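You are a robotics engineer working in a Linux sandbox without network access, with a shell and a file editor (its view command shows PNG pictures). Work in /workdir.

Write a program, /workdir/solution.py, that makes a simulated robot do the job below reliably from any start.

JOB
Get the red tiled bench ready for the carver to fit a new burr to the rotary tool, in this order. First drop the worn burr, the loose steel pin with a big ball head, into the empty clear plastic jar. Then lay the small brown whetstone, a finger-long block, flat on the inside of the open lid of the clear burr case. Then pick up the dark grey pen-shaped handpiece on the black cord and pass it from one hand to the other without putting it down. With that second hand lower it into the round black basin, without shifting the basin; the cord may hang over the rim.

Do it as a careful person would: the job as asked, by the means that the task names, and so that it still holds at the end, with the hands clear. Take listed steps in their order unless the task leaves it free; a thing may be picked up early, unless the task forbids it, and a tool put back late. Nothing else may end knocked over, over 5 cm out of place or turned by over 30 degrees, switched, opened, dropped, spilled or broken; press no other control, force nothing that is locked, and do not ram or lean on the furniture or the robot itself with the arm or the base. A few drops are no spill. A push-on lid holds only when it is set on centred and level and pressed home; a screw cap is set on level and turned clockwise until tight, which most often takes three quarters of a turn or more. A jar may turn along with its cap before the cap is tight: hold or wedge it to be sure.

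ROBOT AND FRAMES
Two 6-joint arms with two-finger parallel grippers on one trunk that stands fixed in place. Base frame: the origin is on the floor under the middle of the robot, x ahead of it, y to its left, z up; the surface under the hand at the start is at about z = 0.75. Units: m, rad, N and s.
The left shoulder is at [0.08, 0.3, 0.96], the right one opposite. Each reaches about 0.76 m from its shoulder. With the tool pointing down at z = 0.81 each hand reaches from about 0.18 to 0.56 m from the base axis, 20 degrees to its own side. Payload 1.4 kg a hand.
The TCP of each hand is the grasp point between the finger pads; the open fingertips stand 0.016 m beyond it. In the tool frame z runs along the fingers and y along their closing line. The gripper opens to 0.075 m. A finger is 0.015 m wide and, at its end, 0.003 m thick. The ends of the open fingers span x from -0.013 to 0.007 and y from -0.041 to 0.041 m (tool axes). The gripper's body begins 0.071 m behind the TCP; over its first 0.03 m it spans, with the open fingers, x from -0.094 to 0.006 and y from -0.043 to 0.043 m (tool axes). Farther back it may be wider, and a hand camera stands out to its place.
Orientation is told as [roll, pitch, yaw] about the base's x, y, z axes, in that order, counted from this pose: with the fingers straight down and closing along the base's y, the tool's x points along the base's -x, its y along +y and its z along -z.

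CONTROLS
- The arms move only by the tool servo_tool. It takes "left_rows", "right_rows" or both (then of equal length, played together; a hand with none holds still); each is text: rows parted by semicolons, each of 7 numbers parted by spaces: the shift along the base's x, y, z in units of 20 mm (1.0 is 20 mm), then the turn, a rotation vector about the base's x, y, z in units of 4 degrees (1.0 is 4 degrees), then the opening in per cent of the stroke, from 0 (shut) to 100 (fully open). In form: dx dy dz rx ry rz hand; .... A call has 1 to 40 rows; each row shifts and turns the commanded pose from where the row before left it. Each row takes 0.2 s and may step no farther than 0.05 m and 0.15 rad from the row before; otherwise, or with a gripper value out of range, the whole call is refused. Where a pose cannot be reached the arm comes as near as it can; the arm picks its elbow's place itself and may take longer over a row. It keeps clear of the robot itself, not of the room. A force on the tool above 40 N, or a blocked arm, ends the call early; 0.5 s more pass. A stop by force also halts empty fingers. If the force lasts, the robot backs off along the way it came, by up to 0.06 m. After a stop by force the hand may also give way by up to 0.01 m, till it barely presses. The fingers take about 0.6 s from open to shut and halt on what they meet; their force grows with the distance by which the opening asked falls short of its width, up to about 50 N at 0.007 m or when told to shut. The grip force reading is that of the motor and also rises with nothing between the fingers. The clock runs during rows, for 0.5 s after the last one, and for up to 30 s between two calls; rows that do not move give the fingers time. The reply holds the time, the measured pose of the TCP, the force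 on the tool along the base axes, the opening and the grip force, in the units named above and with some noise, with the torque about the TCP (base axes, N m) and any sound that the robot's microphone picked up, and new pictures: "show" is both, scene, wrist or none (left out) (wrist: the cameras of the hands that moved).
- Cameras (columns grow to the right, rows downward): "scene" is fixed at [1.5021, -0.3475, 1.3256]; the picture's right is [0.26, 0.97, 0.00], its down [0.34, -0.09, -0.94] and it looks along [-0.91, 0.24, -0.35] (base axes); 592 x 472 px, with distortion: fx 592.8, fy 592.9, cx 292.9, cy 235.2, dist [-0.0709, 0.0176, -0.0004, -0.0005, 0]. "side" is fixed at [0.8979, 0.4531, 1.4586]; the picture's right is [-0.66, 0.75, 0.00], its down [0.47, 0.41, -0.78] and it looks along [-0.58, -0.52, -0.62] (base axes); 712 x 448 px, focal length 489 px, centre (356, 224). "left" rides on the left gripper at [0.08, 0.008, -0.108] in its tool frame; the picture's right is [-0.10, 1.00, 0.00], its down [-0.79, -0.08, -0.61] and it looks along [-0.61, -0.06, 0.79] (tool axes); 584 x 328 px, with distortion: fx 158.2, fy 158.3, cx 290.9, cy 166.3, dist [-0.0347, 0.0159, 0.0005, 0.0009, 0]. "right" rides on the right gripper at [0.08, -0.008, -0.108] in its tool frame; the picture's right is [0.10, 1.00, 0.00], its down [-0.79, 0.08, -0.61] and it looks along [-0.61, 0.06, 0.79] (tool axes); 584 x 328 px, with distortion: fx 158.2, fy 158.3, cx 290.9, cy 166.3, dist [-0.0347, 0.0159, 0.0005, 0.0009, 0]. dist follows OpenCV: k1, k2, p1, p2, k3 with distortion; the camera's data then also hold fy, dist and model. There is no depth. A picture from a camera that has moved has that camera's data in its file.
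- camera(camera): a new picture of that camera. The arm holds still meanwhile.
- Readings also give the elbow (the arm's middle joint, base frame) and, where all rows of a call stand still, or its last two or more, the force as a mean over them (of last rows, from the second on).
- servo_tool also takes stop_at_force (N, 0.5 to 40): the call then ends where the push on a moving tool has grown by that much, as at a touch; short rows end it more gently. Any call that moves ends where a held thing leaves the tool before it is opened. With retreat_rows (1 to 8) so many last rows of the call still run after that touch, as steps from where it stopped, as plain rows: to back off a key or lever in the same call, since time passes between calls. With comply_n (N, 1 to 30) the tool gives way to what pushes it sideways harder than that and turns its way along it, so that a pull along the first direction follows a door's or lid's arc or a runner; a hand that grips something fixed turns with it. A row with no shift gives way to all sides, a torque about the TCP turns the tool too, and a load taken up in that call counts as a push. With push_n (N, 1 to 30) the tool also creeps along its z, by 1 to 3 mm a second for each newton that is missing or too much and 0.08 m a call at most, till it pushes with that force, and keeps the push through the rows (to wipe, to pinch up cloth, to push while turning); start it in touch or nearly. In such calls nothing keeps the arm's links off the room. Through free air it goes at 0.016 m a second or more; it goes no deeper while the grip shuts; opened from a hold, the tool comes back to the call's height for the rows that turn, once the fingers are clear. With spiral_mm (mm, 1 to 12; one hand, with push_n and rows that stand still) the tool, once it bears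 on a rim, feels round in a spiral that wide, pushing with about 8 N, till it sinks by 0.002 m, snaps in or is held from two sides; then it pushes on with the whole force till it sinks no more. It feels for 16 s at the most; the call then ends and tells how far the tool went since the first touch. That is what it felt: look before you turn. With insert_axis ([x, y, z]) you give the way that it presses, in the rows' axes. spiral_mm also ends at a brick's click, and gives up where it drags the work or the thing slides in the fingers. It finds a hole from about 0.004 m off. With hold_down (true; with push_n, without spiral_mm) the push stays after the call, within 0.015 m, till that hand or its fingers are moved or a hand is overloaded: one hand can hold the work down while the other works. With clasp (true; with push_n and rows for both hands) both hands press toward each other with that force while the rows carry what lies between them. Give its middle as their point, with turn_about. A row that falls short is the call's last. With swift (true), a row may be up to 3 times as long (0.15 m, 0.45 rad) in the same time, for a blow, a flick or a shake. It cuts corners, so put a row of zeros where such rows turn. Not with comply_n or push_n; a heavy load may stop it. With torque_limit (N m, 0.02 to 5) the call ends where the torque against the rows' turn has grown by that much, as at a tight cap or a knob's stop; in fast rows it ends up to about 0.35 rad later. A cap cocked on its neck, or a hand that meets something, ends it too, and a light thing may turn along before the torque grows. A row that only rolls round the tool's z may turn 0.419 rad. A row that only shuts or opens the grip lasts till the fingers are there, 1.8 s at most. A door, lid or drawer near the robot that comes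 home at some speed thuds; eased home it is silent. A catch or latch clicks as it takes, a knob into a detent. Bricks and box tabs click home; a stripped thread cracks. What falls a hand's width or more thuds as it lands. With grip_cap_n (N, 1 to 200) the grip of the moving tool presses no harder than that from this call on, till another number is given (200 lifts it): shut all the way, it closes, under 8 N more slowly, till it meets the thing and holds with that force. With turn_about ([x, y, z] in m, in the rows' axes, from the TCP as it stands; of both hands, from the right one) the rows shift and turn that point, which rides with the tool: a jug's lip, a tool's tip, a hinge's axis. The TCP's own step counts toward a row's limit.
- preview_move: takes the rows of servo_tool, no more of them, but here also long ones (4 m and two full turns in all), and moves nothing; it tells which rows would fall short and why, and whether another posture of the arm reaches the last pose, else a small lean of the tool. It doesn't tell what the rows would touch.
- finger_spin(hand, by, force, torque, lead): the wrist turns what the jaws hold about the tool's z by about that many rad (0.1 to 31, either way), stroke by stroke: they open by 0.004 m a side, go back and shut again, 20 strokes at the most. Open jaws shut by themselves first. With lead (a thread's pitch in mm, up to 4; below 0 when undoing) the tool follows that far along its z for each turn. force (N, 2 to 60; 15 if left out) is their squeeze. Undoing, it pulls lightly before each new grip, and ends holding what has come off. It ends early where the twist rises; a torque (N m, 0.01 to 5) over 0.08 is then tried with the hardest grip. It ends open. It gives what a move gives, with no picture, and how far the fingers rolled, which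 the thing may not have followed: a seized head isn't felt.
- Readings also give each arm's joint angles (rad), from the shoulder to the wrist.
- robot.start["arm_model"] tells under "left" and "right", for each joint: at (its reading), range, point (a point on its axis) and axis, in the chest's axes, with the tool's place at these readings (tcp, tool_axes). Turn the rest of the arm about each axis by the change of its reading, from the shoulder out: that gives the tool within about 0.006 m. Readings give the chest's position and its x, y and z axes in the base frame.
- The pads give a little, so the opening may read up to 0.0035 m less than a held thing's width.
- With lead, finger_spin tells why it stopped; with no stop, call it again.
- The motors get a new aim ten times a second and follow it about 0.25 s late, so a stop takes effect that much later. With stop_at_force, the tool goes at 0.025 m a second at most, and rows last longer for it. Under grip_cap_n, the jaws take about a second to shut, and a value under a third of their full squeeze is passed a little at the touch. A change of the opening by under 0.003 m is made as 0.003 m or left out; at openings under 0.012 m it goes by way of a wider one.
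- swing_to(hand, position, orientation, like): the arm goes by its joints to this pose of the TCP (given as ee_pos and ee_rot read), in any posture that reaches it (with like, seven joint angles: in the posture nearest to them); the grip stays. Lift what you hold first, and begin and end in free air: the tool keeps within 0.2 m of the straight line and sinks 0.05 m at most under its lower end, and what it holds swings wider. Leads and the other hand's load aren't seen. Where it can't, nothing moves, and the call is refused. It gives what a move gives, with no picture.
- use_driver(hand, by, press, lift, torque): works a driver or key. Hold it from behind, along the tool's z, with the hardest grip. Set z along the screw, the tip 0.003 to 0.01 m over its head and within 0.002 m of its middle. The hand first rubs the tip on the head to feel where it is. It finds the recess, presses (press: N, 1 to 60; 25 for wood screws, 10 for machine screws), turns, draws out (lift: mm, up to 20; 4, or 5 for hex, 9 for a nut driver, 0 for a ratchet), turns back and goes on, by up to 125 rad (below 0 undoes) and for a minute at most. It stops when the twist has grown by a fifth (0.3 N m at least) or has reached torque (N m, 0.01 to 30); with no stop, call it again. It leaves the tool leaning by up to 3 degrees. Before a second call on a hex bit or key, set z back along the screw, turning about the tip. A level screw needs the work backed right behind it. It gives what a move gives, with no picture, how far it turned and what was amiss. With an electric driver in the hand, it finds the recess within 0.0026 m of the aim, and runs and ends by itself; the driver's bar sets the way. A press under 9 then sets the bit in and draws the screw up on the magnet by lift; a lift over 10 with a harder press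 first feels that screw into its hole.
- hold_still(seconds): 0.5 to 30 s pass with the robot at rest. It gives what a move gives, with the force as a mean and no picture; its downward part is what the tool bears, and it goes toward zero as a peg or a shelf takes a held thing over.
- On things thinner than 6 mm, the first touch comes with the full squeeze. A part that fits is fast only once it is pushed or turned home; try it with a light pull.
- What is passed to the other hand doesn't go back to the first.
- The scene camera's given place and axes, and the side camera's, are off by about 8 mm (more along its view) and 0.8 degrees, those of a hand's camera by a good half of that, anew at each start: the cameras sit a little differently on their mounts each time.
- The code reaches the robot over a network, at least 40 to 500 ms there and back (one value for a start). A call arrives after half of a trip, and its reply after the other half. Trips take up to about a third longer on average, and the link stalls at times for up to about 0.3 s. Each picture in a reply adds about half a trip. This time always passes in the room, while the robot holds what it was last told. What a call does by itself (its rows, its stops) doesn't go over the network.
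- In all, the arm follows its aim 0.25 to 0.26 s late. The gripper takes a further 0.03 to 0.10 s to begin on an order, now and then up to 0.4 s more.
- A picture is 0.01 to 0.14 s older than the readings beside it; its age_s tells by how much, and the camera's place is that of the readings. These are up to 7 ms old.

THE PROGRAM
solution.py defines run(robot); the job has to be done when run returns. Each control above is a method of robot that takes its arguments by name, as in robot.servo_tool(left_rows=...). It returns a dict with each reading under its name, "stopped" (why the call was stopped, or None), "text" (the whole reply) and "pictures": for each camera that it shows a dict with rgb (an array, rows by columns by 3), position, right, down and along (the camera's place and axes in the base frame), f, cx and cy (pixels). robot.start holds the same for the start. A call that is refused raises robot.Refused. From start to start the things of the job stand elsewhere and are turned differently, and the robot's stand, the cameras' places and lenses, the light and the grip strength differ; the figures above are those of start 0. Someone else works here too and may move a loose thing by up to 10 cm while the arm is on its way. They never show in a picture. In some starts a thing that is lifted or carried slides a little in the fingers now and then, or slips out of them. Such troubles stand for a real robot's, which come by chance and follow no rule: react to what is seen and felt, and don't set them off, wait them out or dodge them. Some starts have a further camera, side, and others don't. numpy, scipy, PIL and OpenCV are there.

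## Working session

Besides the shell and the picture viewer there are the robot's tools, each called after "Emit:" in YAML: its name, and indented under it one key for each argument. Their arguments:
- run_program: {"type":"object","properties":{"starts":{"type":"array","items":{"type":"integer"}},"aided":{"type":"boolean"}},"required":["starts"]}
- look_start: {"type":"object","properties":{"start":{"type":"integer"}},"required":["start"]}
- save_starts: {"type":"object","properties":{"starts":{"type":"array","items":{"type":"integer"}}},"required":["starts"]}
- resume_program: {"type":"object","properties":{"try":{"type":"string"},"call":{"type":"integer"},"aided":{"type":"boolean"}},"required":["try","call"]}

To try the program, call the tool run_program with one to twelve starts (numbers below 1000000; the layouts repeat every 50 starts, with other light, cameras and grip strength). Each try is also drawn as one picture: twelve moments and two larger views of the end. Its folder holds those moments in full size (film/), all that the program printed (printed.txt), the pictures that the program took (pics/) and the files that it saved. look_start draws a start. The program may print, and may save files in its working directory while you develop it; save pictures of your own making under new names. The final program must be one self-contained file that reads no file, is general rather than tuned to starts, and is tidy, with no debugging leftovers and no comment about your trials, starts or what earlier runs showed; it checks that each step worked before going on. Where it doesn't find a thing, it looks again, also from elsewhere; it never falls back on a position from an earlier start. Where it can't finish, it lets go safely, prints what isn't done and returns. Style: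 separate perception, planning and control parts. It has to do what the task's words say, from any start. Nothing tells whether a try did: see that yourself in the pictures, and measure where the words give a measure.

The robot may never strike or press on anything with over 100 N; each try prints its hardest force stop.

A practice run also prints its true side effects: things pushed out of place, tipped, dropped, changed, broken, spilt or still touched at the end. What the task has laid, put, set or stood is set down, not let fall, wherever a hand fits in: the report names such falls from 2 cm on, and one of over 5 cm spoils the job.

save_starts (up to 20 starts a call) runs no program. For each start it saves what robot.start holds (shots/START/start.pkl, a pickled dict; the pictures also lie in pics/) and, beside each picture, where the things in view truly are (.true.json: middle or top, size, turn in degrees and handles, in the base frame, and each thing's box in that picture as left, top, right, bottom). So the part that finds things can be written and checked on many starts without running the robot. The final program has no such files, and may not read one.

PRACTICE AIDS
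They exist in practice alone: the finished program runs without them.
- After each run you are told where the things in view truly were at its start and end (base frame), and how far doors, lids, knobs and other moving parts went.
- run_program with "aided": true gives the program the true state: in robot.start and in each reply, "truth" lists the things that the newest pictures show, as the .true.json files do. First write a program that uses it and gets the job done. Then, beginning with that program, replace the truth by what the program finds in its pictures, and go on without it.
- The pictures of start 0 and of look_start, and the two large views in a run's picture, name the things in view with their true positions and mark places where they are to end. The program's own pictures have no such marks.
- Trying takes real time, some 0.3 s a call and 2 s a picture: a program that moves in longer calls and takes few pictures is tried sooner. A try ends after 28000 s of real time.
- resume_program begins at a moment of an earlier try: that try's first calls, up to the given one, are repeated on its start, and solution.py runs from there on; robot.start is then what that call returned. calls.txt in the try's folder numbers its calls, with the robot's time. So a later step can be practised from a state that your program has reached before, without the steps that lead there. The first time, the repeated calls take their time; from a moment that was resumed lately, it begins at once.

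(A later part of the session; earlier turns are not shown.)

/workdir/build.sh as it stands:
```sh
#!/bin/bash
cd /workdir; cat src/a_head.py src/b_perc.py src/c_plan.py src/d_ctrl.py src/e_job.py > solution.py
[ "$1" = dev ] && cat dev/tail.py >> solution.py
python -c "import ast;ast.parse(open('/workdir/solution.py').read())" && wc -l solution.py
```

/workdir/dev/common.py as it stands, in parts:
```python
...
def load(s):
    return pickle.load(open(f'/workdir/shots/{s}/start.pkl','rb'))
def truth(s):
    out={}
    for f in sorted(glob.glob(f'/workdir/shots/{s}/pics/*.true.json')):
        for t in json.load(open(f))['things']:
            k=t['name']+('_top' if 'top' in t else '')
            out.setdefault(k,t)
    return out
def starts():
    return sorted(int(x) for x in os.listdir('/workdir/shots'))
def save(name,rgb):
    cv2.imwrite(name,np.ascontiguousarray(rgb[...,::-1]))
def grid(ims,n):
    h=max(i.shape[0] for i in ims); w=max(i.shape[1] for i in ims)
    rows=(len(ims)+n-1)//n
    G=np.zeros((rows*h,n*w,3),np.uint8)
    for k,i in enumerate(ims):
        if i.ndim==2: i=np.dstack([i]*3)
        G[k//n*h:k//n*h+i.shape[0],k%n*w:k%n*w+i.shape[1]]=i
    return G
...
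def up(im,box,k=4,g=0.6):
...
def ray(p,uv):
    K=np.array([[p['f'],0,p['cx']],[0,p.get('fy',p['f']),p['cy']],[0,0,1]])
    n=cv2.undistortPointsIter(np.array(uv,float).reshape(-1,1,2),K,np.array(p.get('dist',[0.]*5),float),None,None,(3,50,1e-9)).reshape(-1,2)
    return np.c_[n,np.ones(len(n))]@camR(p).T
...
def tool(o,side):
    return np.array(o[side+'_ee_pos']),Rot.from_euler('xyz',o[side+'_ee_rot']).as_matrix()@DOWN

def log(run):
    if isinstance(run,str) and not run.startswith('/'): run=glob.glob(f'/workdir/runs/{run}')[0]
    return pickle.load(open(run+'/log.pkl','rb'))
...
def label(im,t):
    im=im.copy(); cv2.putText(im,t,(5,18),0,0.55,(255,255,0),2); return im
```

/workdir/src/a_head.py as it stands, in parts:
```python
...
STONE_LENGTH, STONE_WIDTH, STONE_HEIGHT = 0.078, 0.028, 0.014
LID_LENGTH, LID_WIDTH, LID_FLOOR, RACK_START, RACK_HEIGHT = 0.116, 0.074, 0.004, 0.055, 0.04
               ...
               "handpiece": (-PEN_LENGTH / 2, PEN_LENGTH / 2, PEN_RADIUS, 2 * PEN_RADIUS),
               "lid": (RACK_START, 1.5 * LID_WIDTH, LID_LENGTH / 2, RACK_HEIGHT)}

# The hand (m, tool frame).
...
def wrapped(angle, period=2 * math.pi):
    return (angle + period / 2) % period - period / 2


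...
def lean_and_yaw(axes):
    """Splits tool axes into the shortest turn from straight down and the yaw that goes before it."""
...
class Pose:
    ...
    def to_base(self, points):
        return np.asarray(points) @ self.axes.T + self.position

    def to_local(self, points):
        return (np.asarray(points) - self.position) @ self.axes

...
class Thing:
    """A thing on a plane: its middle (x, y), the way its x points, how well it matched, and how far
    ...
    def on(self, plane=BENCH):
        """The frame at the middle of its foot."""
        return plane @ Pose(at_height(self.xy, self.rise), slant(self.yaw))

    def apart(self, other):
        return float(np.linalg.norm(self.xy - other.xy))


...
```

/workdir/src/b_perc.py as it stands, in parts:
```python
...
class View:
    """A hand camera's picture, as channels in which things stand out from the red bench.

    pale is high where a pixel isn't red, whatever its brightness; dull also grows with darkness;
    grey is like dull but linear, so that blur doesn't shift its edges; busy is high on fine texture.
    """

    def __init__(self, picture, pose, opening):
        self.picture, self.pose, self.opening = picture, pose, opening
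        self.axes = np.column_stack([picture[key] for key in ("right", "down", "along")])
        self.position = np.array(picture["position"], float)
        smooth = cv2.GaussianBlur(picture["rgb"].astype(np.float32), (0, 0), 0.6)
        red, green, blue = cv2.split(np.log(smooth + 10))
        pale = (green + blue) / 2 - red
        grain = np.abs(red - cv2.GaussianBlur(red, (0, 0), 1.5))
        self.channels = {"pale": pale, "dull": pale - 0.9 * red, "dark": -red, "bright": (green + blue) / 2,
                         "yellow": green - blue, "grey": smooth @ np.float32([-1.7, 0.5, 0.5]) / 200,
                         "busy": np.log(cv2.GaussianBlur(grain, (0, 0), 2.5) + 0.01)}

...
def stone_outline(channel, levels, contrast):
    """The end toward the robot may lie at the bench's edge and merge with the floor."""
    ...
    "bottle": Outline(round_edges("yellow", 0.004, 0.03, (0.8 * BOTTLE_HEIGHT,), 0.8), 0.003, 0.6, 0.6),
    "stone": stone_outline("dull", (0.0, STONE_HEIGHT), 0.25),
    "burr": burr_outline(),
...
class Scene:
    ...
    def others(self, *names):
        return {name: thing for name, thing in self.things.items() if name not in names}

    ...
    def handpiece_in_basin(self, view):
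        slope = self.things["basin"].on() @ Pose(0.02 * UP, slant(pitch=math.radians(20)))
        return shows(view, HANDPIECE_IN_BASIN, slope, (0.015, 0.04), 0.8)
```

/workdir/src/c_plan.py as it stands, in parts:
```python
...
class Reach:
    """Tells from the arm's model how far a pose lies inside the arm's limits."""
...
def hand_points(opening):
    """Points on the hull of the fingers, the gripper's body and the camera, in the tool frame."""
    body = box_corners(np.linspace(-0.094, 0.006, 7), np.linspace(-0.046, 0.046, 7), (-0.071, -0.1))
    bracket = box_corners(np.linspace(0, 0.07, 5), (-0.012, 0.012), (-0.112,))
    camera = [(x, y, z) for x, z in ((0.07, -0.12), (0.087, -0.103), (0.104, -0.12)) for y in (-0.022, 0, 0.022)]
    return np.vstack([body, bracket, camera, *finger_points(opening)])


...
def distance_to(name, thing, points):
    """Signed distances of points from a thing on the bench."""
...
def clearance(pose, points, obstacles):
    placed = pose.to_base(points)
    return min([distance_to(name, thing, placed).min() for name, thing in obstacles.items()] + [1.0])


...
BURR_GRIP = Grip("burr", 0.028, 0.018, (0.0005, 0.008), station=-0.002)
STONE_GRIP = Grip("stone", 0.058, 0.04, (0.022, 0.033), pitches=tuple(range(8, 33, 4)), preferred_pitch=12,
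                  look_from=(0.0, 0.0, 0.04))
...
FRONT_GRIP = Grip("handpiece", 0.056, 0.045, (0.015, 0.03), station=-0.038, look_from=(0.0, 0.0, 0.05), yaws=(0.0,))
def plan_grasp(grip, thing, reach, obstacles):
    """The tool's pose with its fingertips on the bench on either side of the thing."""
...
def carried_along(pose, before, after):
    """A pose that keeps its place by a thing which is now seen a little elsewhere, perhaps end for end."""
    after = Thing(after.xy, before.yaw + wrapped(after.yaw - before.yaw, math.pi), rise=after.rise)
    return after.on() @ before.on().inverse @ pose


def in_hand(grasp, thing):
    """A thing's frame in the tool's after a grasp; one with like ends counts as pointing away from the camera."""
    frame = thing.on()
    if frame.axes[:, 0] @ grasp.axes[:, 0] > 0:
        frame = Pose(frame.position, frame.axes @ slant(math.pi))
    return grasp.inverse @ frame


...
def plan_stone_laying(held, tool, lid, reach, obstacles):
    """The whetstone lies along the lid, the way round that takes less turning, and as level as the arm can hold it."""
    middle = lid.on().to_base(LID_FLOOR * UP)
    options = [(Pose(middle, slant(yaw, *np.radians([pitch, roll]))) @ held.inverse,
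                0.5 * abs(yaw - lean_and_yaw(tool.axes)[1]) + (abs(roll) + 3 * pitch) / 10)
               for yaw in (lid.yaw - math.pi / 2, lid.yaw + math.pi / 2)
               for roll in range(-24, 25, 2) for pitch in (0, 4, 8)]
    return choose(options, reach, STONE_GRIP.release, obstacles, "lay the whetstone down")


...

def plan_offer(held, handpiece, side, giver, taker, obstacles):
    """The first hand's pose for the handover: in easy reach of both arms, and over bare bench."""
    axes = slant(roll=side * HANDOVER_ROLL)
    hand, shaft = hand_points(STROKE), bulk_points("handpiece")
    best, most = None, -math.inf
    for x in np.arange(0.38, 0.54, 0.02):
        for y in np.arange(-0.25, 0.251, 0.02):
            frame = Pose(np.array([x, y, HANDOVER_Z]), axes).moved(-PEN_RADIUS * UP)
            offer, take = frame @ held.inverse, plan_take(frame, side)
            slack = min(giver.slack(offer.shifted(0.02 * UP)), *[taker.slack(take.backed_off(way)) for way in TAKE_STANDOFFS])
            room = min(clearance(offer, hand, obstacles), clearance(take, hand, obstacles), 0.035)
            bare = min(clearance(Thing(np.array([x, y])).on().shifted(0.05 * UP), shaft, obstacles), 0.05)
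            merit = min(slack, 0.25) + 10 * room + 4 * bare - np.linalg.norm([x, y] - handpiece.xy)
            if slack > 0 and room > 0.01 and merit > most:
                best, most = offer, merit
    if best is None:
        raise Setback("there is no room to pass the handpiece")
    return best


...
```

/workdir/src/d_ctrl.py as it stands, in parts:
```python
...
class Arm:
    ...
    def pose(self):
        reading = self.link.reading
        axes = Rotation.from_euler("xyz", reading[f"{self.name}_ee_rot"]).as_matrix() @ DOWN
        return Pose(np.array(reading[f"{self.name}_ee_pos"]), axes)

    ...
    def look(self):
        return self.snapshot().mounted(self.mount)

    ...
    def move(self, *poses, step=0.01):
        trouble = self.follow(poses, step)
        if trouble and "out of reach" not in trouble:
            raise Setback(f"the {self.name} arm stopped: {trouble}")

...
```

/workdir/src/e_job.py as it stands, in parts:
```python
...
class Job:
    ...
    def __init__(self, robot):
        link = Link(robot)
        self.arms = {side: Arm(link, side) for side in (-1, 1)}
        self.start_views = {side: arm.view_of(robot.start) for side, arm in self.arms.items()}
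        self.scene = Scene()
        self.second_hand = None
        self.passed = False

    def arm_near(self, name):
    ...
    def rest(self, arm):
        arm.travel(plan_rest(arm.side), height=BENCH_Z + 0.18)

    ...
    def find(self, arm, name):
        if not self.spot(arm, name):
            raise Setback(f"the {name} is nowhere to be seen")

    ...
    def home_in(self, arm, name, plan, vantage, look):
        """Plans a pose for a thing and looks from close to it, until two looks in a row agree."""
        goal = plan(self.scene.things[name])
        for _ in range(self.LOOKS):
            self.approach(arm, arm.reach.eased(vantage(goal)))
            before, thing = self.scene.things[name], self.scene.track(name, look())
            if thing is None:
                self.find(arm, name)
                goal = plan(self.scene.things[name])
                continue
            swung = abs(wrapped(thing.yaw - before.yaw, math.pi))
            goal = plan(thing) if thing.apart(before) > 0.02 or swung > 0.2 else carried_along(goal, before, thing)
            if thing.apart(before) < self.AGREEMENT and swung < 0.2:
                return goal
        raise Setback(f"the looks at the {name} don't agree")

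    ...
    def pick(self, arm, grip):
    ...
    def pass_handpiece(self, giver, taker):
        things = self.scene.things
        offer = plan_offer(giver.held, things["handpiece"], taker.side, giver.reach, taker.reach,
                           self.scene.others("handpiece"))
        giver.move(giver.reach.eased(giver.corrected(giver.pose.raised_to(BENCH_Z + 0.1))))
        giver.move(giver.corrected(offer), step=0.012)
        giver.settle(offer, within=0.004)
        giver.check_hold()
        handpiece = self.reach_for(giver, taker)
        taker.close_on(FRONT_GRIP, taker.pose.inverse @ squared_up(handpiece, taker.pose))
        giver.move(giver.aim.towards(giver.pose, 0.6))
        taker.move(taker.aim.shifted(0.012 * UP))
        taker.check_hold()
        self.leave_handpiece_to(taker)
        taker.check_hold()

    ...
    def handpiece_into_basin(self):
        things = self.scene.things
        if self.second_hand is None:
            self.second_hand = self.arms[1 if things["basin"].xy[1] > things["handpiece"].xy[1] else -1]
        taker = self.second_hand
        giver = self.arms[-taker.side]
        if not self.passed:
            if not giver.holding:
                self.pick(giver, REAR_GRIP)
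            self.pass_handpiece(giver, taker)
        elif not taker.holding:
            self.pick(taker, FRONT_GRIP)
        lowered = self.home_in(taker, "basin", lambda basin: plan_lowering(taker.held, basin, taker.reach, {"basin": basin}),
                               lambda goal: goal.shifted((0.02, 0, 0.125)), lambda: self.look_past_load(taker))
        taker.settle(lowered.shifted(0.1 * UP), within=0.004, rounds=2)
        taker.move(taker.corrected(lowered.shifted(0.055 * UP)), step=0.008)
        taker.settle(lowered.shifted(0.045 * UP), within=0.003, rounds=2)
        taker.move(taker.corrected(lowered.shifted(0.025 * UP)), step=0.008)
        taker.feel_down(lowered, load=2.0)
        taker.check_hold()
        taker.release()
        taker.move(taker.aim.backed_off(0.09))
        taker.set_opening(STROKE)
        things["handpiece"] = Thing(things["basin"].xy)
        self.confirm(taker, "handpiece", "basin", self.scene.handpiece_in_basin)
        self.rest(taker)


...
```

View /tmp/a.png

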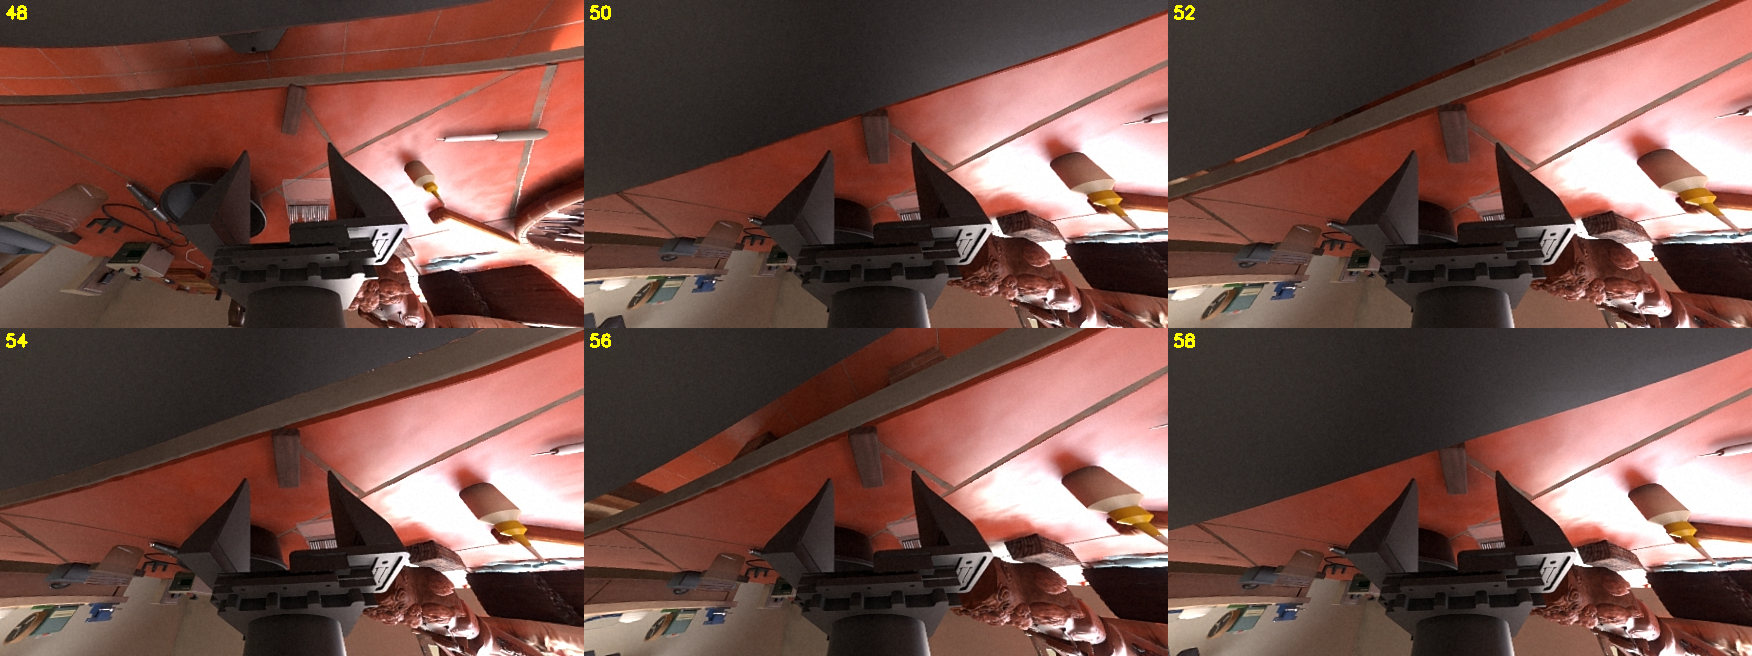

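```bash
cd /workdir; ls runs/011_start14 runs/011_start14/film | head -40; cat runs/011_start14/printed.txt | head; python - <<'E'
import sys; sys.path.insert(0,'dev')
from common import *
L=log('011_start14')
for i in (49,51,53,55,57):
    o=L[i][2]; print(i,o['left_ee_pos'],np.degrees(o['left_ee_rot']).round(),o['left_wrist_force'],o['left_joint angles'],o['stopped'])
print(L[49][2]['text'][:900])
o=L[0][2]; print(o['pictures'].keys())
E
```

```text
runs/011_start14:
calls.txt
film
film.png
log.pkl
notes.txt
pics
printed.txt
solution.py

runs/011_start14/film:
00_0s.png
01_26s.png
02_42s.png
03_67s.png
04_85s.png
05_108s.png
06_129s.png
07_163s.png
08_192s.png
09_242s.png
10_288s.png
11_345s.png
Setback in laying the whetstone on the lid: the looks at the stone don't agree.
Setback in laying the whetstone on the lid: the looks at the stone don't agree.
Setback in laying the whetstone on the lid: the looks at the stone don't agree.
Done.
49 [0.2404, 0.2183, 0.8078] [ -0. -12. -16.] [1.6, 1.0, 2.8] [0.417, -0.058, 0.0, 2.616, 0.37, 1.599, 0.141] None
51 [0.2512, 0.2207, 0.8036] [  0. -11. -16.] [-1.7, 0.3, 0.4] [0.393, 0.009, 0.0, 2.574, 0.363, 1.6, 0.117] None
53 [0.2522, 0.2204, 0.8062] [ -0. -12. -12.] [2.5, -1.1, -0.7] [0.384, -0.012, 0.0, 2.583, 0.36, 1.602, 0.162] None
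55 [0.2569, 0.2226, 0.8046] [  0. -12. -18.] [-3.2, 0.9, -0.1] [0.377, 0.016, 0.0, 2.562, 0.358, 1.588, 0.058] None
57 [0.2405, 0.2254, 0.8047] [ -0. -12. -15.] [3.3, 0.4, -1.0] [0.384, -0.056, 0.0, 2.632, 0.353, 1.592, 0.113] None
time_s: 79.2
left_ee_pos: [0.2404, 0.2183, 0.8078]
left_ee_rot: [-0.004, -0.215, -0.272]
left_wrist_force: [1.6, 1.0, 2.8]
left_moment: [-0.06, 0.07, 0.01]
left_opening: 0.0749
left_grip_force: 0.1
left_joint angles: [0.417, -0.058, 0.0, 2.616, 0.37, 1.599, 0.141]
left_elbow: [0.064, 0.2982, 1.2238]
right_ee_pos: [0.3279, -0.2997, 0.9459]
right_ee_rot: [0.004, 0.011, -0.002]
right_wrist_force: [0.3, 0.0, -0.3]
right_moment: [0.0, -0.05, -0.02]
right_opening: 0.0749
right_grip_force: 0.1
right_joint angles: [-0.002, 0.169, 0.0, 1.777, 1.204, 1.567, 0.0]
right_elbow: [0.1251, -0.3001, 1.2203]
left joints allow a turn about the tool's z of: [1.222, -1.745]
chest position: [0.0, -0.0, 0.96]
chest axes: [[1.0, 0.0, 0.0], [0.0, 1.0, 0.0], [0.0, 0.0, 1.0]]
dict_keys(['scene', 'right', 'left', 'side'])
```

View /workdir/start0/pics/000_side.png

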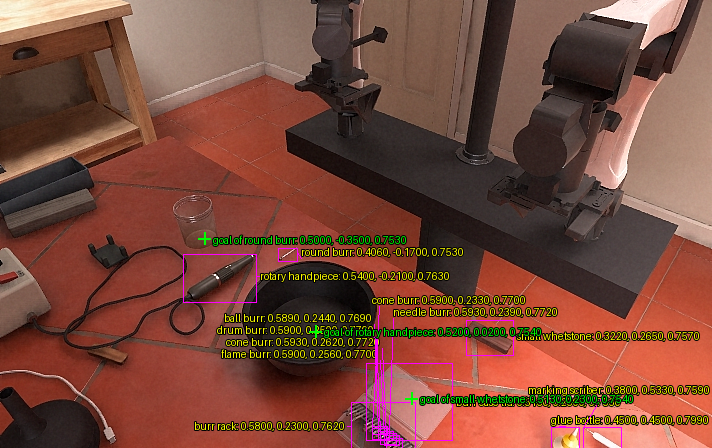

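```bash
cd /workdir; cat > dev/t1.py <<'E'
from ev import *
L=log('011_start14'); o=L[0][2]
a=o['pictures']['side']['rgb']; b=o['pictures']['scene']['rgb']
save('/tmp/a.png',grid([up(a,(250,60,712,400),2,0.5),up(b,(60,100,560,400),2,0.5)],1))
print(o['arm_model']['left']['point'])
E
python dev/t1.py
```

```text
[[0.06, 0.3, -0.0409], [0.08, 0.2999, 0.0], [0.08, 0.2999, 0.0], [0.1023, 0.2998, 0.2631], [0.3496, 0.2988, 0.3131], [0.3888, 0.2986, 0.2389], [0.3491, 0.299, 0.2038]]
```

View /tmp/a.png

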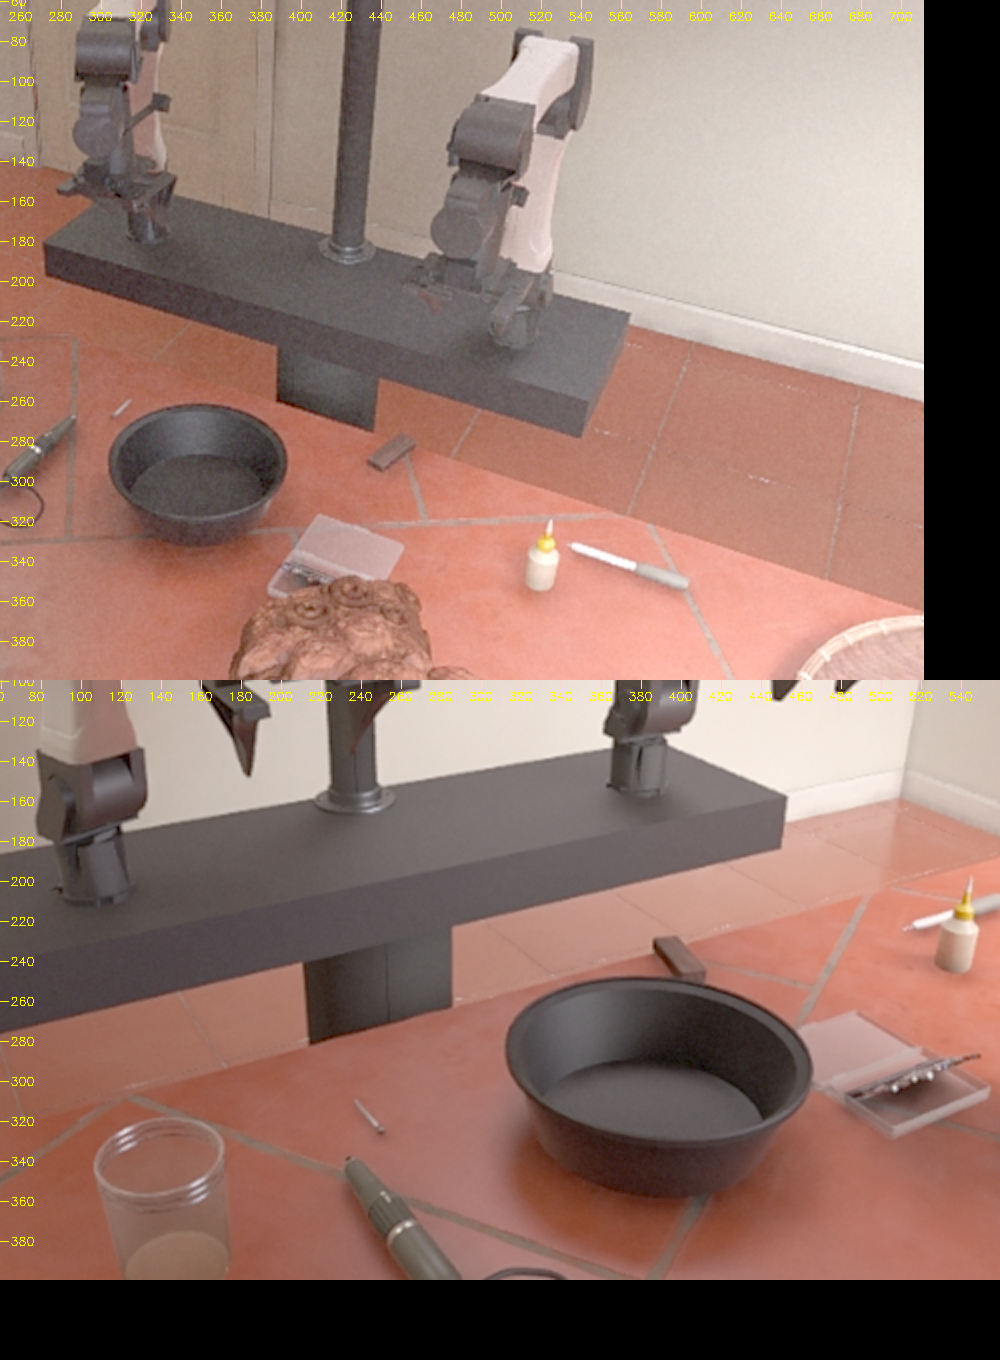

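```bash
cd /workdir; cat > dev/t1.py <<'E'
from ev import *
L=log('011_start14'); o=L[0][2]
S,C=o['pictures']['side'],o['pictures']['scene']
def tri(a,b):
    A=np.zeros((3,3));B=np.zeros(3)
    for p,uv in((S,a),(C,b)):
        d=ray(p,[uv])[0]; d/=np.linalg.norm(d); P=np.eye(3)-np.outer(d,d); A+=P; B+=P@np.array(p['position'])
    return np.linalg.solve(A,B)
print('front top',tri((544.5,260),(453,158)))
print('front bottom',tri((540,278),(450,184)))
print('rear top',tri((565,216),(385,131)))
# poses of the left hand in this try: lowest camera x
for run in ('011_start14','010_start4','009_start4','008_start50'):
    L=log(run); best=[]
    for i,(n,k,o) in enumerate(L):
        if 'left_ee_pos' not in o: continue
        p,R=tool(o,'left'); pts=np.array([(x,y,z) for x,z in((0.07,-0.12),(0.087,-0.103),(0.104,-0.12)) for y in(-0.022,0,0.022)])@R.T+p
        best.append((pts[:,0].min().round(3),pts[:,2].min().round(3),i,o['left_wrist_force'],k.get('tag','')[-30:]))
    print(run,*sorted([b for b in best if b[1]<0.9])[:4],sep='\n  ')
E
python dev/t1.py; grep -n "" runs/011_start14/notes.txt | sed -n 55,75p | cut -c1-140
```

```text
front top [0.16799434 0.42874331 0.8582564 ]
front bottom [0.17010041 0.42741111 0.79824897]
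rear top [-0.07535732  0.4262405   0.85512335]
011_start14
  (np.float64(0.11), np.float64(0.89), 72, [0.2, -0.1, 1.4], 'onto_lid/pick/home_in/approach')
  (np.float64(0.11), np.float64(0.891), 95, [0.5, 0.2, 2.6], 'onto_lid/pick/home_in/approach')
  (np.float64(0.111), np.float64(0.89), 118, [0.5, 0.6, 1.3], 'onto_lid/pick/home_in/approach')
  (np.float64(0.112), np.float64(0.887), 57, [3.3, 0.4, -1.0], 'onto_lid/pick/home_in/approach')
010_start4
  (np.float64(0.17), np.float64(0.891), 55, [-0.1, -0.3, 2.3], 'onto_lid/pick/home_in/approach')
  (np.float64(0.189), np.float64(0.883), 72, [0.0, 0.6, -2.9], 'stone_onto_lid/pick')
  (np.float64(0.19), np.float64(0.847), 71, [-1.5, 1.4, 9.5], 'stone_onto_lid/pick/close_on')
  (np.float64(0.193), np.float64(0.848), 67, [0.2, -0.1, 9.1], 'stone_onto_lid/pick/feel_down')
009_start4
  (np.float64(0.438), np.float64(0.766), 83, [0.7, 0.2, -4.7], 'recover')
  (np.float64(0.441), np.float64(0.771), 84, [-1.8, 0.8, -2.6], 'recover')
  (np.float64(0.475), np.float64(0.78), 82, [2.7, -1.3, -2.2], 'recover/rest')
  (np.float64(0.477), np.float64(0.79), 80, [1.8, -1.0, -0.4], 'recover')
008_start50
  (np.float64(0.285), np.float64(0.882), 86, [0.2, 0.6, -3.0], 'stone_onto_lid/pick')
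  (np.float64(0.287), np.float64(0.848), 85, [-0.7, 0.8, 9.5], 'stone_onto_lid/pick/close_on')
  (np.float64(0.289), np.float64(0.887), 74, [-1.3, 0.3, 0.2], 'stone_onto_lid/pick')
  (np.float64(0.29), np.float64(0.848), 81, [-0.7, 0.6, 8.9], 'stone_onto_lid/pick/feel_down')
55:127 track stone pick/home_in [0.259 0.219] -15 s=0.80 rise=0 err=[-7. 11.] 1
56:129 track stone pick/home_in [0.265 0.216] -18 s=0.85 rise=0 err=[-1.  8.] -2
57:150 slid stone [ 1.  0. 16.] by -1.4 op 0.0269
58:152 slid stone [ 2.  0. 16.] by -0.9 op 0.0269
59:152 track lid home_in/look_past_load [0.458 0.24 ] 1 s=0.99 rise=0 err=[-5. 10.] 1
60:160 slid stone [ 4.  0. 15.] by -2.1 op 0.0277
61:165 track lid confirm [0.453 0.237] -1 s=0.84 rise=0 err=[-10.   7.] -1
62:165 shows lid [1. 6.] 1 True:0.98
63:168 track handpiece pick/find/spot [ 0.488 -0.215] 3 s=0.90 rise=0 err=[-2. -5.] 3
64:170 track handpiece pick/home_in [ 0.501 -0.208] 3 s=0.78 rise=0 err=[11.  2.] 3
65:172 track handpiece pick/home_in [ 0.486 -0.209] 4 s=0.83 rise=0 err=[-4.  1.] 4
66:174 track handpiece pick/home_in [ 0.487 -0.208] 4 s=0.82 rise=0 err=[-3.  2.] 4
67:190 op 0.0281
68:197 sight at [-2. -1. 70.] moved [ 0. -0. -1.] axis [0. 3.]
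69:199 sight at [-8. -3. 36.] moved [ 0. -1.  3.] axis [-0.  3.]
70:201 sight at [-2. -2. -3.] moved [-0. -1. -2.] axis [-0.  6.]
71:209 op 0.0215
72:209 track basin home_in/look_past_load [0.467 0.029] 0 s=0.77 rise=-2 err=[-3.  9.] 0
73:211 op 0.0215
74:211 track basin home_in/look_past_load [0.467 0.029] 0 s=0.71 rise=-2 err=[-3.  9.] 0
75:227 handpiece_into_basin/confirm left hand out of reach, approached as far as the arm can: row 11 (row 11: joint 4 at its end (1 is at th
```

```bash
cd /workdir; cat > dev/t1.py <<'E'
from ev import *
L=log('011_start14')
for i in range(128,153):
    n,k,o=L[i]
    if 'left_ee_pos' not in o: continue
    p,R=tool(o,'left'); pts=np.array([(x,y,z) for x,z in((0.07,-0.12),(0.087,-0.103),(0.104,-0.12)) for y in(-0.022,0,0.022)])@R.T+p
    print(i,k['tag'][-18:],p,np.degrees(o['left_ee_rot']).round(),'cam',pts[:,0].min().round(3),pts[:,2].min().round(3),o['left_wrist_force'],o['left_moment'],o['left_opening'],[l[:100] for l in o['text'].splitlines() if 'reach' in l or 'itself' in l])
ims=[]
for c in range(130,151):
    if L[c][0]=='camera': ims.append(label(L[c][2]['pictures']['left']['rgb'],str(c)))
save('/tmp/a.png',grid(ims,2))
E
python dev/t1.py; python - <<'E'
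import sys; sys.path.insert(0,'/workdir/dev')
from common import *
for s in starts():
    t=truth(s).get('small whetstone'); 
    if t and t['centre'][0]<0.34: print(s,t['centre'],t['yaw'])
E
```

```text
128 k/home_in/approach [0.2492 0.2212 0.8043] [ -0. -11. -15.] cam 0.122 0.888 [-3.2, 0.9, -0.1] [0.0, -0.02, -0.02] 0.0749 []
130 tone_onto_lid/pick [0.2499 0.2208 0.8038] [ -0. -11. -15.] cam 0.123 0.888 [-2.5, 0.2, 1.5] [0.0, -0.04, -0.02] 0.0581 []
131 tone_onto_lid/pick [0.2592 0.2189 0.8051] [  0. -12. -17.] cam 0.132 0.888 [-2.4, 0.7, -1.1] [-0.03, 0.03, 0.01] 0.0581 []
132 tone_onto_lid/pick [0.2643 0.2179 0.8066] [  0. -12. -18.] cam 0.136 0.888 [-2.1, -0.4, -0.1] [0.03, -0.03, 0.05] 0.0581 []
133 tone_onto_lid/pick [0.2637 0.2177 0.8054] [  0. -12. -18.] cam 0.137 0.888 [-0.8, 0.2, -0.6] [0.03, -0.01, 0.02] 0.0581 []
134 lid/pick/feel_down [0.2658 0.2162 0.7821] [ -0. -12. -18.] cam 0.138 0.864 [-0.2, -0.7, 2.0] [0.05, 0.05, 0.02] 0.0581 []
135 lid/pick/feel_down [0.2638 0.2167 0.7788] [ -0. -12. -18.] cam 0.136 0.861 [-0.1, 1.1, 2.2] [0.07, 0.04, 0.0] 0.0581 []
136 lid/pick/feel_down [0.2626 0.2173 0.7767] [ -0. -12. -18.] cam 0.135 0.859 [0.6, 0.4, 2.5] [0.04, 0.0, 0.02] 0.0581 []
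137 lid/pick/feel_down [0.2625 0.2173 0.7767] [ -0. -12. -18.] cam 0.135 0.859 [0.1, -1.2, 1.2] [0.06, 0.03, -0.05] 0.0581 []
138 lid/pick/feel_down [0.2621 0.2175 0.7763] [ -0. -12. -18.] cam 0.135 0.859 [-0.2, 0.0, 1.6] [0.06, 0.05, 0.01] 0.0581 []
139 lid/pick/feel_down [0.262  0.2174 0.7764] [ -0. -12. -18.] cam 0.134 0.859 [-0.6, 0.3, 2.0] [0.07, 0.01, 0.01] 0.0581 []
140 lid/pick/feel_down [0.262  0.2174 0.7763] [ -0. -12. -18.] cam 0.134 0.859 [-0.9, -0.1, 1.7] [0.04, 0.0, 0.0] 0.0581 []
141 lid/pick/feel_down [0.262  0.2174 0.7763] [ -0. -12. -18.] cam 0.134 0.859 [0.2, 0.7, 0.4] [0.01, 0.05, -0.01] 0.0581 []
142 lid/pick/feel_down [0.2619 0.2174 0.7763] [ -0. -12. -18.] cam 0.134 0.859 [-0.6, 0.3, 1.8] [0.05, 0.04, -0.01] 0.0581 []
143 lid/pick/feel_down [0.2619 0.2174 0.7762] [ -0. -12. -18.] cam 0.134 0.858 [-0.2, -0.9, 1.1] [0.06, 0.03, -0.03] 0.0581 []
144 lid/pick/feel_down [0.2619 0.2174 0.7762] [ -0. -12. -18.] cam 0.134 0.858 [-0.9, -0.7, 1.2] [0.02, 0.04, 0.01] 0.0581 []
145 lid/pick/feel_down [0.2618 0.2174 0.7762] [ -0. -12. -18.] cam 0.134 0.858 [-1.7, 0.8, 0.9] [0.07, 0.02, -0.04] 0.0581 []
146 lid/pick/feel_down [0.2602 0.2183 0.7763] [  0. -12. -18.] cam 0.133 0.859 [1.5, -1.0, -2.1] [0.0, -0.03, -0.04] 0.0581 []
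148 _lid/pick/close_on [0.2587 0.2185 0.7764] [ -0. -12. -18.] cam 0.132 0.86 [0.1, 0.6, 0.6] [0.02, -0.02, 0.0] 0.0269 []
149 tone_onto_lid/pick [0.256  0.2187 0.8084] [ -0. -11. -18.] cam 0.13 0.893 [0.6, 1.8, -3.3] [-0.01, 0.0, -0.03] 0.0269 []
151 d/home_in/approach [0.3695 0.2407 0.8192] [  0. -12. -93.] cam 0.352 0.903 [-2.7, 0.6, -0.3] [0.07, -0.04, 0.03] 0.0269 []
0 [0.322, 0.265, 0.757] 94.0
2 [0.306, 0.179, 0.757] 47.0
4 [0.311, 0.322, 0.757] -140.0
6 [0.334, 0.334, 0.757] 14.0
8 [0.296, 0.287, 0.757] 180.0
10 [0.294, 0.294, 0.757] 130.0
13 [0.294, 0.199, 0.757] -172.0
14 [0.266, 0.208, 0.757] 164.0
16 [0.312, 0.343, 0.757] -163.0
21 [0.329, 0.11, 0.757] 61.0
22 [0.334, 0.342, 0.757] -103.0
29 [0.327, 0.268, 0.757] 108.0
30 [0.338, 0.179, 0.757] 139.0
31 [0.309, 0.316, 0.757] -88.0
33 [0.269, 0.319, 0.757] -148.0
```

View /tmp/a.png

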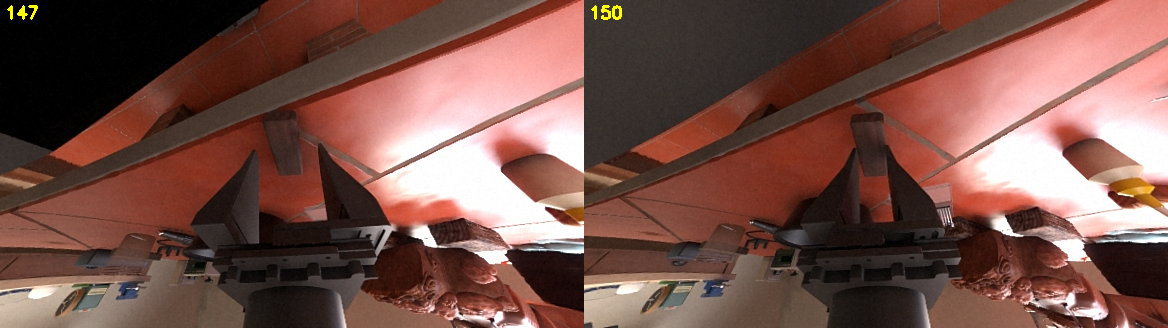

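```bash
cd /workdir; python - <<'E'
import sys; sys.path.insert(0,'dev'); from sub import *
sub('H','''"lid": (RACK_START, 1.5 * LID_WIDTH, LID_LENGTH / 2, RACK_HEIGHT)}
''','''"lid": (RACK_START, 1.5 * LID_WIDTH, LID_LENGTH / 2, RACK_HEIGHT),
               "shoulder beam": (-0.08, 0.17, 0.43, 0.11)}
''')
sub('P','''    pale is high where a pixel isn't red, whatever its brightness; dull also grows with darkness;
    grey is like dull but linear, so that blur doesn't shift its edges; busy is high on fine texture.
''','''    pale is high where a pixel isn't red, whatever its brightness; dull also grows with darkness;
    brown is like dull but stays low in white glare; grey is like dull but linear, so that blur doesn't
    shift its edges; busy is high on fine texture.
''')
sub('P','''        self.channels = {"pale": pale, "dull": pale - 0.9 * red, "dark": -red, "bright": (green + blue) / 2,
                         "yellow": green - blue, "grey": smooth @ np.float32([-1.7, 0.5, 0.5]) / 200,
''','''        self.channels = {"pale": pale, "dull": pale - 0.9 * red, "brown": np.minimum(pale, -0.45) - red,
                         "dark": -red, "bright": (green + blue) / 2, "yellow": green - blue,
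                         "grey": smooth @ np.float32([-1.7, 0.5, 0.5]) / 200,
''')
sub('P','stone_outline("dull", (0.0, STONE_HEIGHT), 0.25)','stone_outline("brown", (0.0, STONE_HEIGHT), 0.25)')
sub('C','''    placed = pose.to_base(points)
    return min([distance_to(name, thing, placed).min() for name, thing in obstacles.items()] + [1.0])
''','''    """How near the points come to the obstacles, or to the beam that the arms stand on."""
    placed, obstacles = pose.to_base(points), {**obstacles, "shoulder beam": Thing(np.zeros(2))}
    return min(distance_to(name, thing, placed).min() for name, thing in obstacles.items())
''')
sub('C','pitches=tuple(range(8, 33, 4))','pitches=tuple(range(0, 33, 4))')
sub('J','''            swung = abs(wrapped(thing.yaw - before.yaw, math.pi))
            goal = plan(thing) if thing.apart(before) > 0.02 or swung > 0.2 else carried_along(goal, before, thing)
            if thing.apart(before) < self.AGREEMENT and swung < 0.2:
                return goal
''','''            swung = abs(wrapped(thing.yaw - before.yaw, math.pi)) > 0.2
            goal = plan(thing) if swung or thing.apart(before) > 0.02 else carried_along(goal, before, thing)
            shift = before.on().to_local(thing.on().position)[:2]
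            if not swung and np.linalg.norm(shift / leeway) < 1:
                return goal
            leeway = leeway * 1.15
''')
sub('J','''        goal = plan(self.scene.things[name])
        for _ in range(self.LOOKS):''','''        goal = plan(self.scene.things[name])
        leeway = np.array([0.014 if name in ("stone", "handpiece") else self.AGREEMENT, self.AGREEMENT])
        for _ in range(self.LOOKS):''')
E
./build.sh dev; cat > dev/t_plan.py <<'E'
import sys,types,math,time; sys.path.insert(0,'/workdir/dev')
from common import *
M=types.ModuleType('M'); sys.modules['M']=M
exec(''.join(open(f'/workdir/src/{n}.py').read() for n in('a_head','b_perc','c_plan')),M.__dict__)
st=load(0); R=M.Reach(st['arm_model']['left'],st['chest position'])
def eul(p): return np.degrees(Rot.from_matrix(p.axes@M.DOWN).as_euler('xyz')).round()
for dx in(-.05,):
  for dy in(0,.1):
    T=lambda x,y:M.Thing(np.array([x+dx,y+dy]))
    obs={'basin':T(.52,.02),'lid':T(.513,.23),'bottle':T(.45,.45)}
    for x,yaw in((0.25,0),(0.266,0),(0.266,30),(0.266,-30),(0.25,60),(0.245,85),(0.28,0),(0.3,0),(0.32,0)):
        s=M.Thing(np.array([x,0.2+dy]),math.radians(yaw))
        try:
            g=M.plan_grasp(M.STONE_GRIP,s,R,obs); held=M.in_hand(g,s)
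            lay=M.plan_stone_laying(held,g,obs['lid'],R,obs)
            print(dx,dy,x,yaw,eul(g),round(M.clearance(g,M.hand_points(.058),obs),3),'lay',eul(lay),round(M.clearance(lay,M.hand_points(.04),obs),3))
        except M.Setback as e: print(dx,dy,x,yaw,e)
E
python dev/t_plan.py
```

```text
1437 solution.py
-0.05 0 0.25 0 [0. 0. 0.] 0.009 lay [ 0.  0. 90.] 0.021
-0.05 0 0.266 0 [0. 0. 0.] 0.013 lay [ 0.  0. 90.] 0.021
-0.05 0 0.266 30 [ 0.  0. 30.] 0.013 lay [ 0.  0. 90.] 0.021
-0.05 0 0.266 -30 [  0.   0. -30.] 0.013 lay [  0.   0. -90.] 0.009
-0.05 0 0.25 60 [ 4.  0. 60.] 0.027 lay [ 4. -0. 90.] 0.017
-0.05 0 0.245 85 [  0. -12.  85.] 0.018 lay [  0. -12.  90.] 0.02
-0.05 0 0.28 0 [0. 0. 0.] 0.025 lay [ 0.  0. 90.] 0.021
-0.05 0 0.3 0 [0. 0. 0.] 0.034 lay [ 0.  0. 90.] 0.021
-0.05 0 0.32 0 [ 0. -8.  0.] 0.03 lay [  0.  -8. -90.] 0.021
-0.05 0.1 0.25 0 [0. 0. 0.] 0.009 lay [ 0.  0. 90.] 0.021
-0.05 0.1 0.266 0 [0. 0. 0.] 0.013 lay [ 0.  0. 90.] 0.021
-0.05 0.1 0.266 30 [ 0.  0. 30.] 0.013 lay [ 0.  0. 90.] 0.021
-0.05 0.1 0.266 -30 [  0.   0. -30.] 0.013 lay [  0.   0. -90.] 0.009
-0.05 0.1 0.25 60 [ 4.  0. 60.] 0.027 lay [ 4. -0. 90.] 0.017
-0.05 0.1 0.245 85 [  0. -12.  85.] 0.018 lay [  0. -12.  90.] 0.02
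-0.05 0.1 0.28 0 [0. 0. 0.] 0.025 lay [ 0.  0. 90.] 0.021
-0.05 0.1 0.3 0 [0. 0. 0.] 0.034 lay [ 0.  0. 90.] 0.021
-0.05 0.1 0.32 0 [ 0. -8.  0.] 0.03 lay [  0.  -8. -90.] 0.021
```

```bash
cd /workdir; python - <<'E'
import sys; sys.path.insert(0,'dev'); from sub import *
sub('C','0.5 * abs(yaw - lean_and_yaw(tool.axes)[1])','0.3 * abs(yaw - lean_and_yaw(tool.axes)[1])')
sub('C','''def plan_offer(held, handpiece, side, giver, taker, obstacles):
    """The first hand's pose for the handover: in easy reach of both arms, and over bare bench."""''',
'''def plan_offer(held, handpiece, side, giver, taker, obstacles, earlier):
    """The first hand's pose for the handover: in easy reach of both arms, over bare bench, and away from
    the earlier offers that came to nothing."""''')
sub('C','''            merit = min(slack, 0.25) + 10 * room + 4 * bare - np.linalg.norm([x, y] - handpiece.xy)
''','''            fresh = min([np.linalg.norm(offer.position - other.position) for other in earlier] + [0.05])
            merit = min(slack, 0.25) + 10 * room + 4 * bare + 5 * fresh - np.linalg.norm([x, y] - handpiece.xy)
''')
sub('J','''                           self.scene.others("handpiece"))
        giver.move(''','''                           self.scene.others("handpiece"), self.offers)
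        self.offers.append(offer)
        giver.move(''')
sub('J','''        self.passed = False
''','''        self.offers = []
        self.passed = False
''')
sub('J','''        elif not taker.holding:
            self.pick(taker, FRONT_GRIP)
''','''        elif not taker.holding:
            self.find(taker, "basin")
            if self.scene.handpiece_in_basin(taker.look()):
                print("The handpiece has slipped into the basin.")
                return self.rest(taker)
            self.pick(taker, FRONT_GRIP)
''')
E
./build.sh dev
```

```text
1445 solution.py
```

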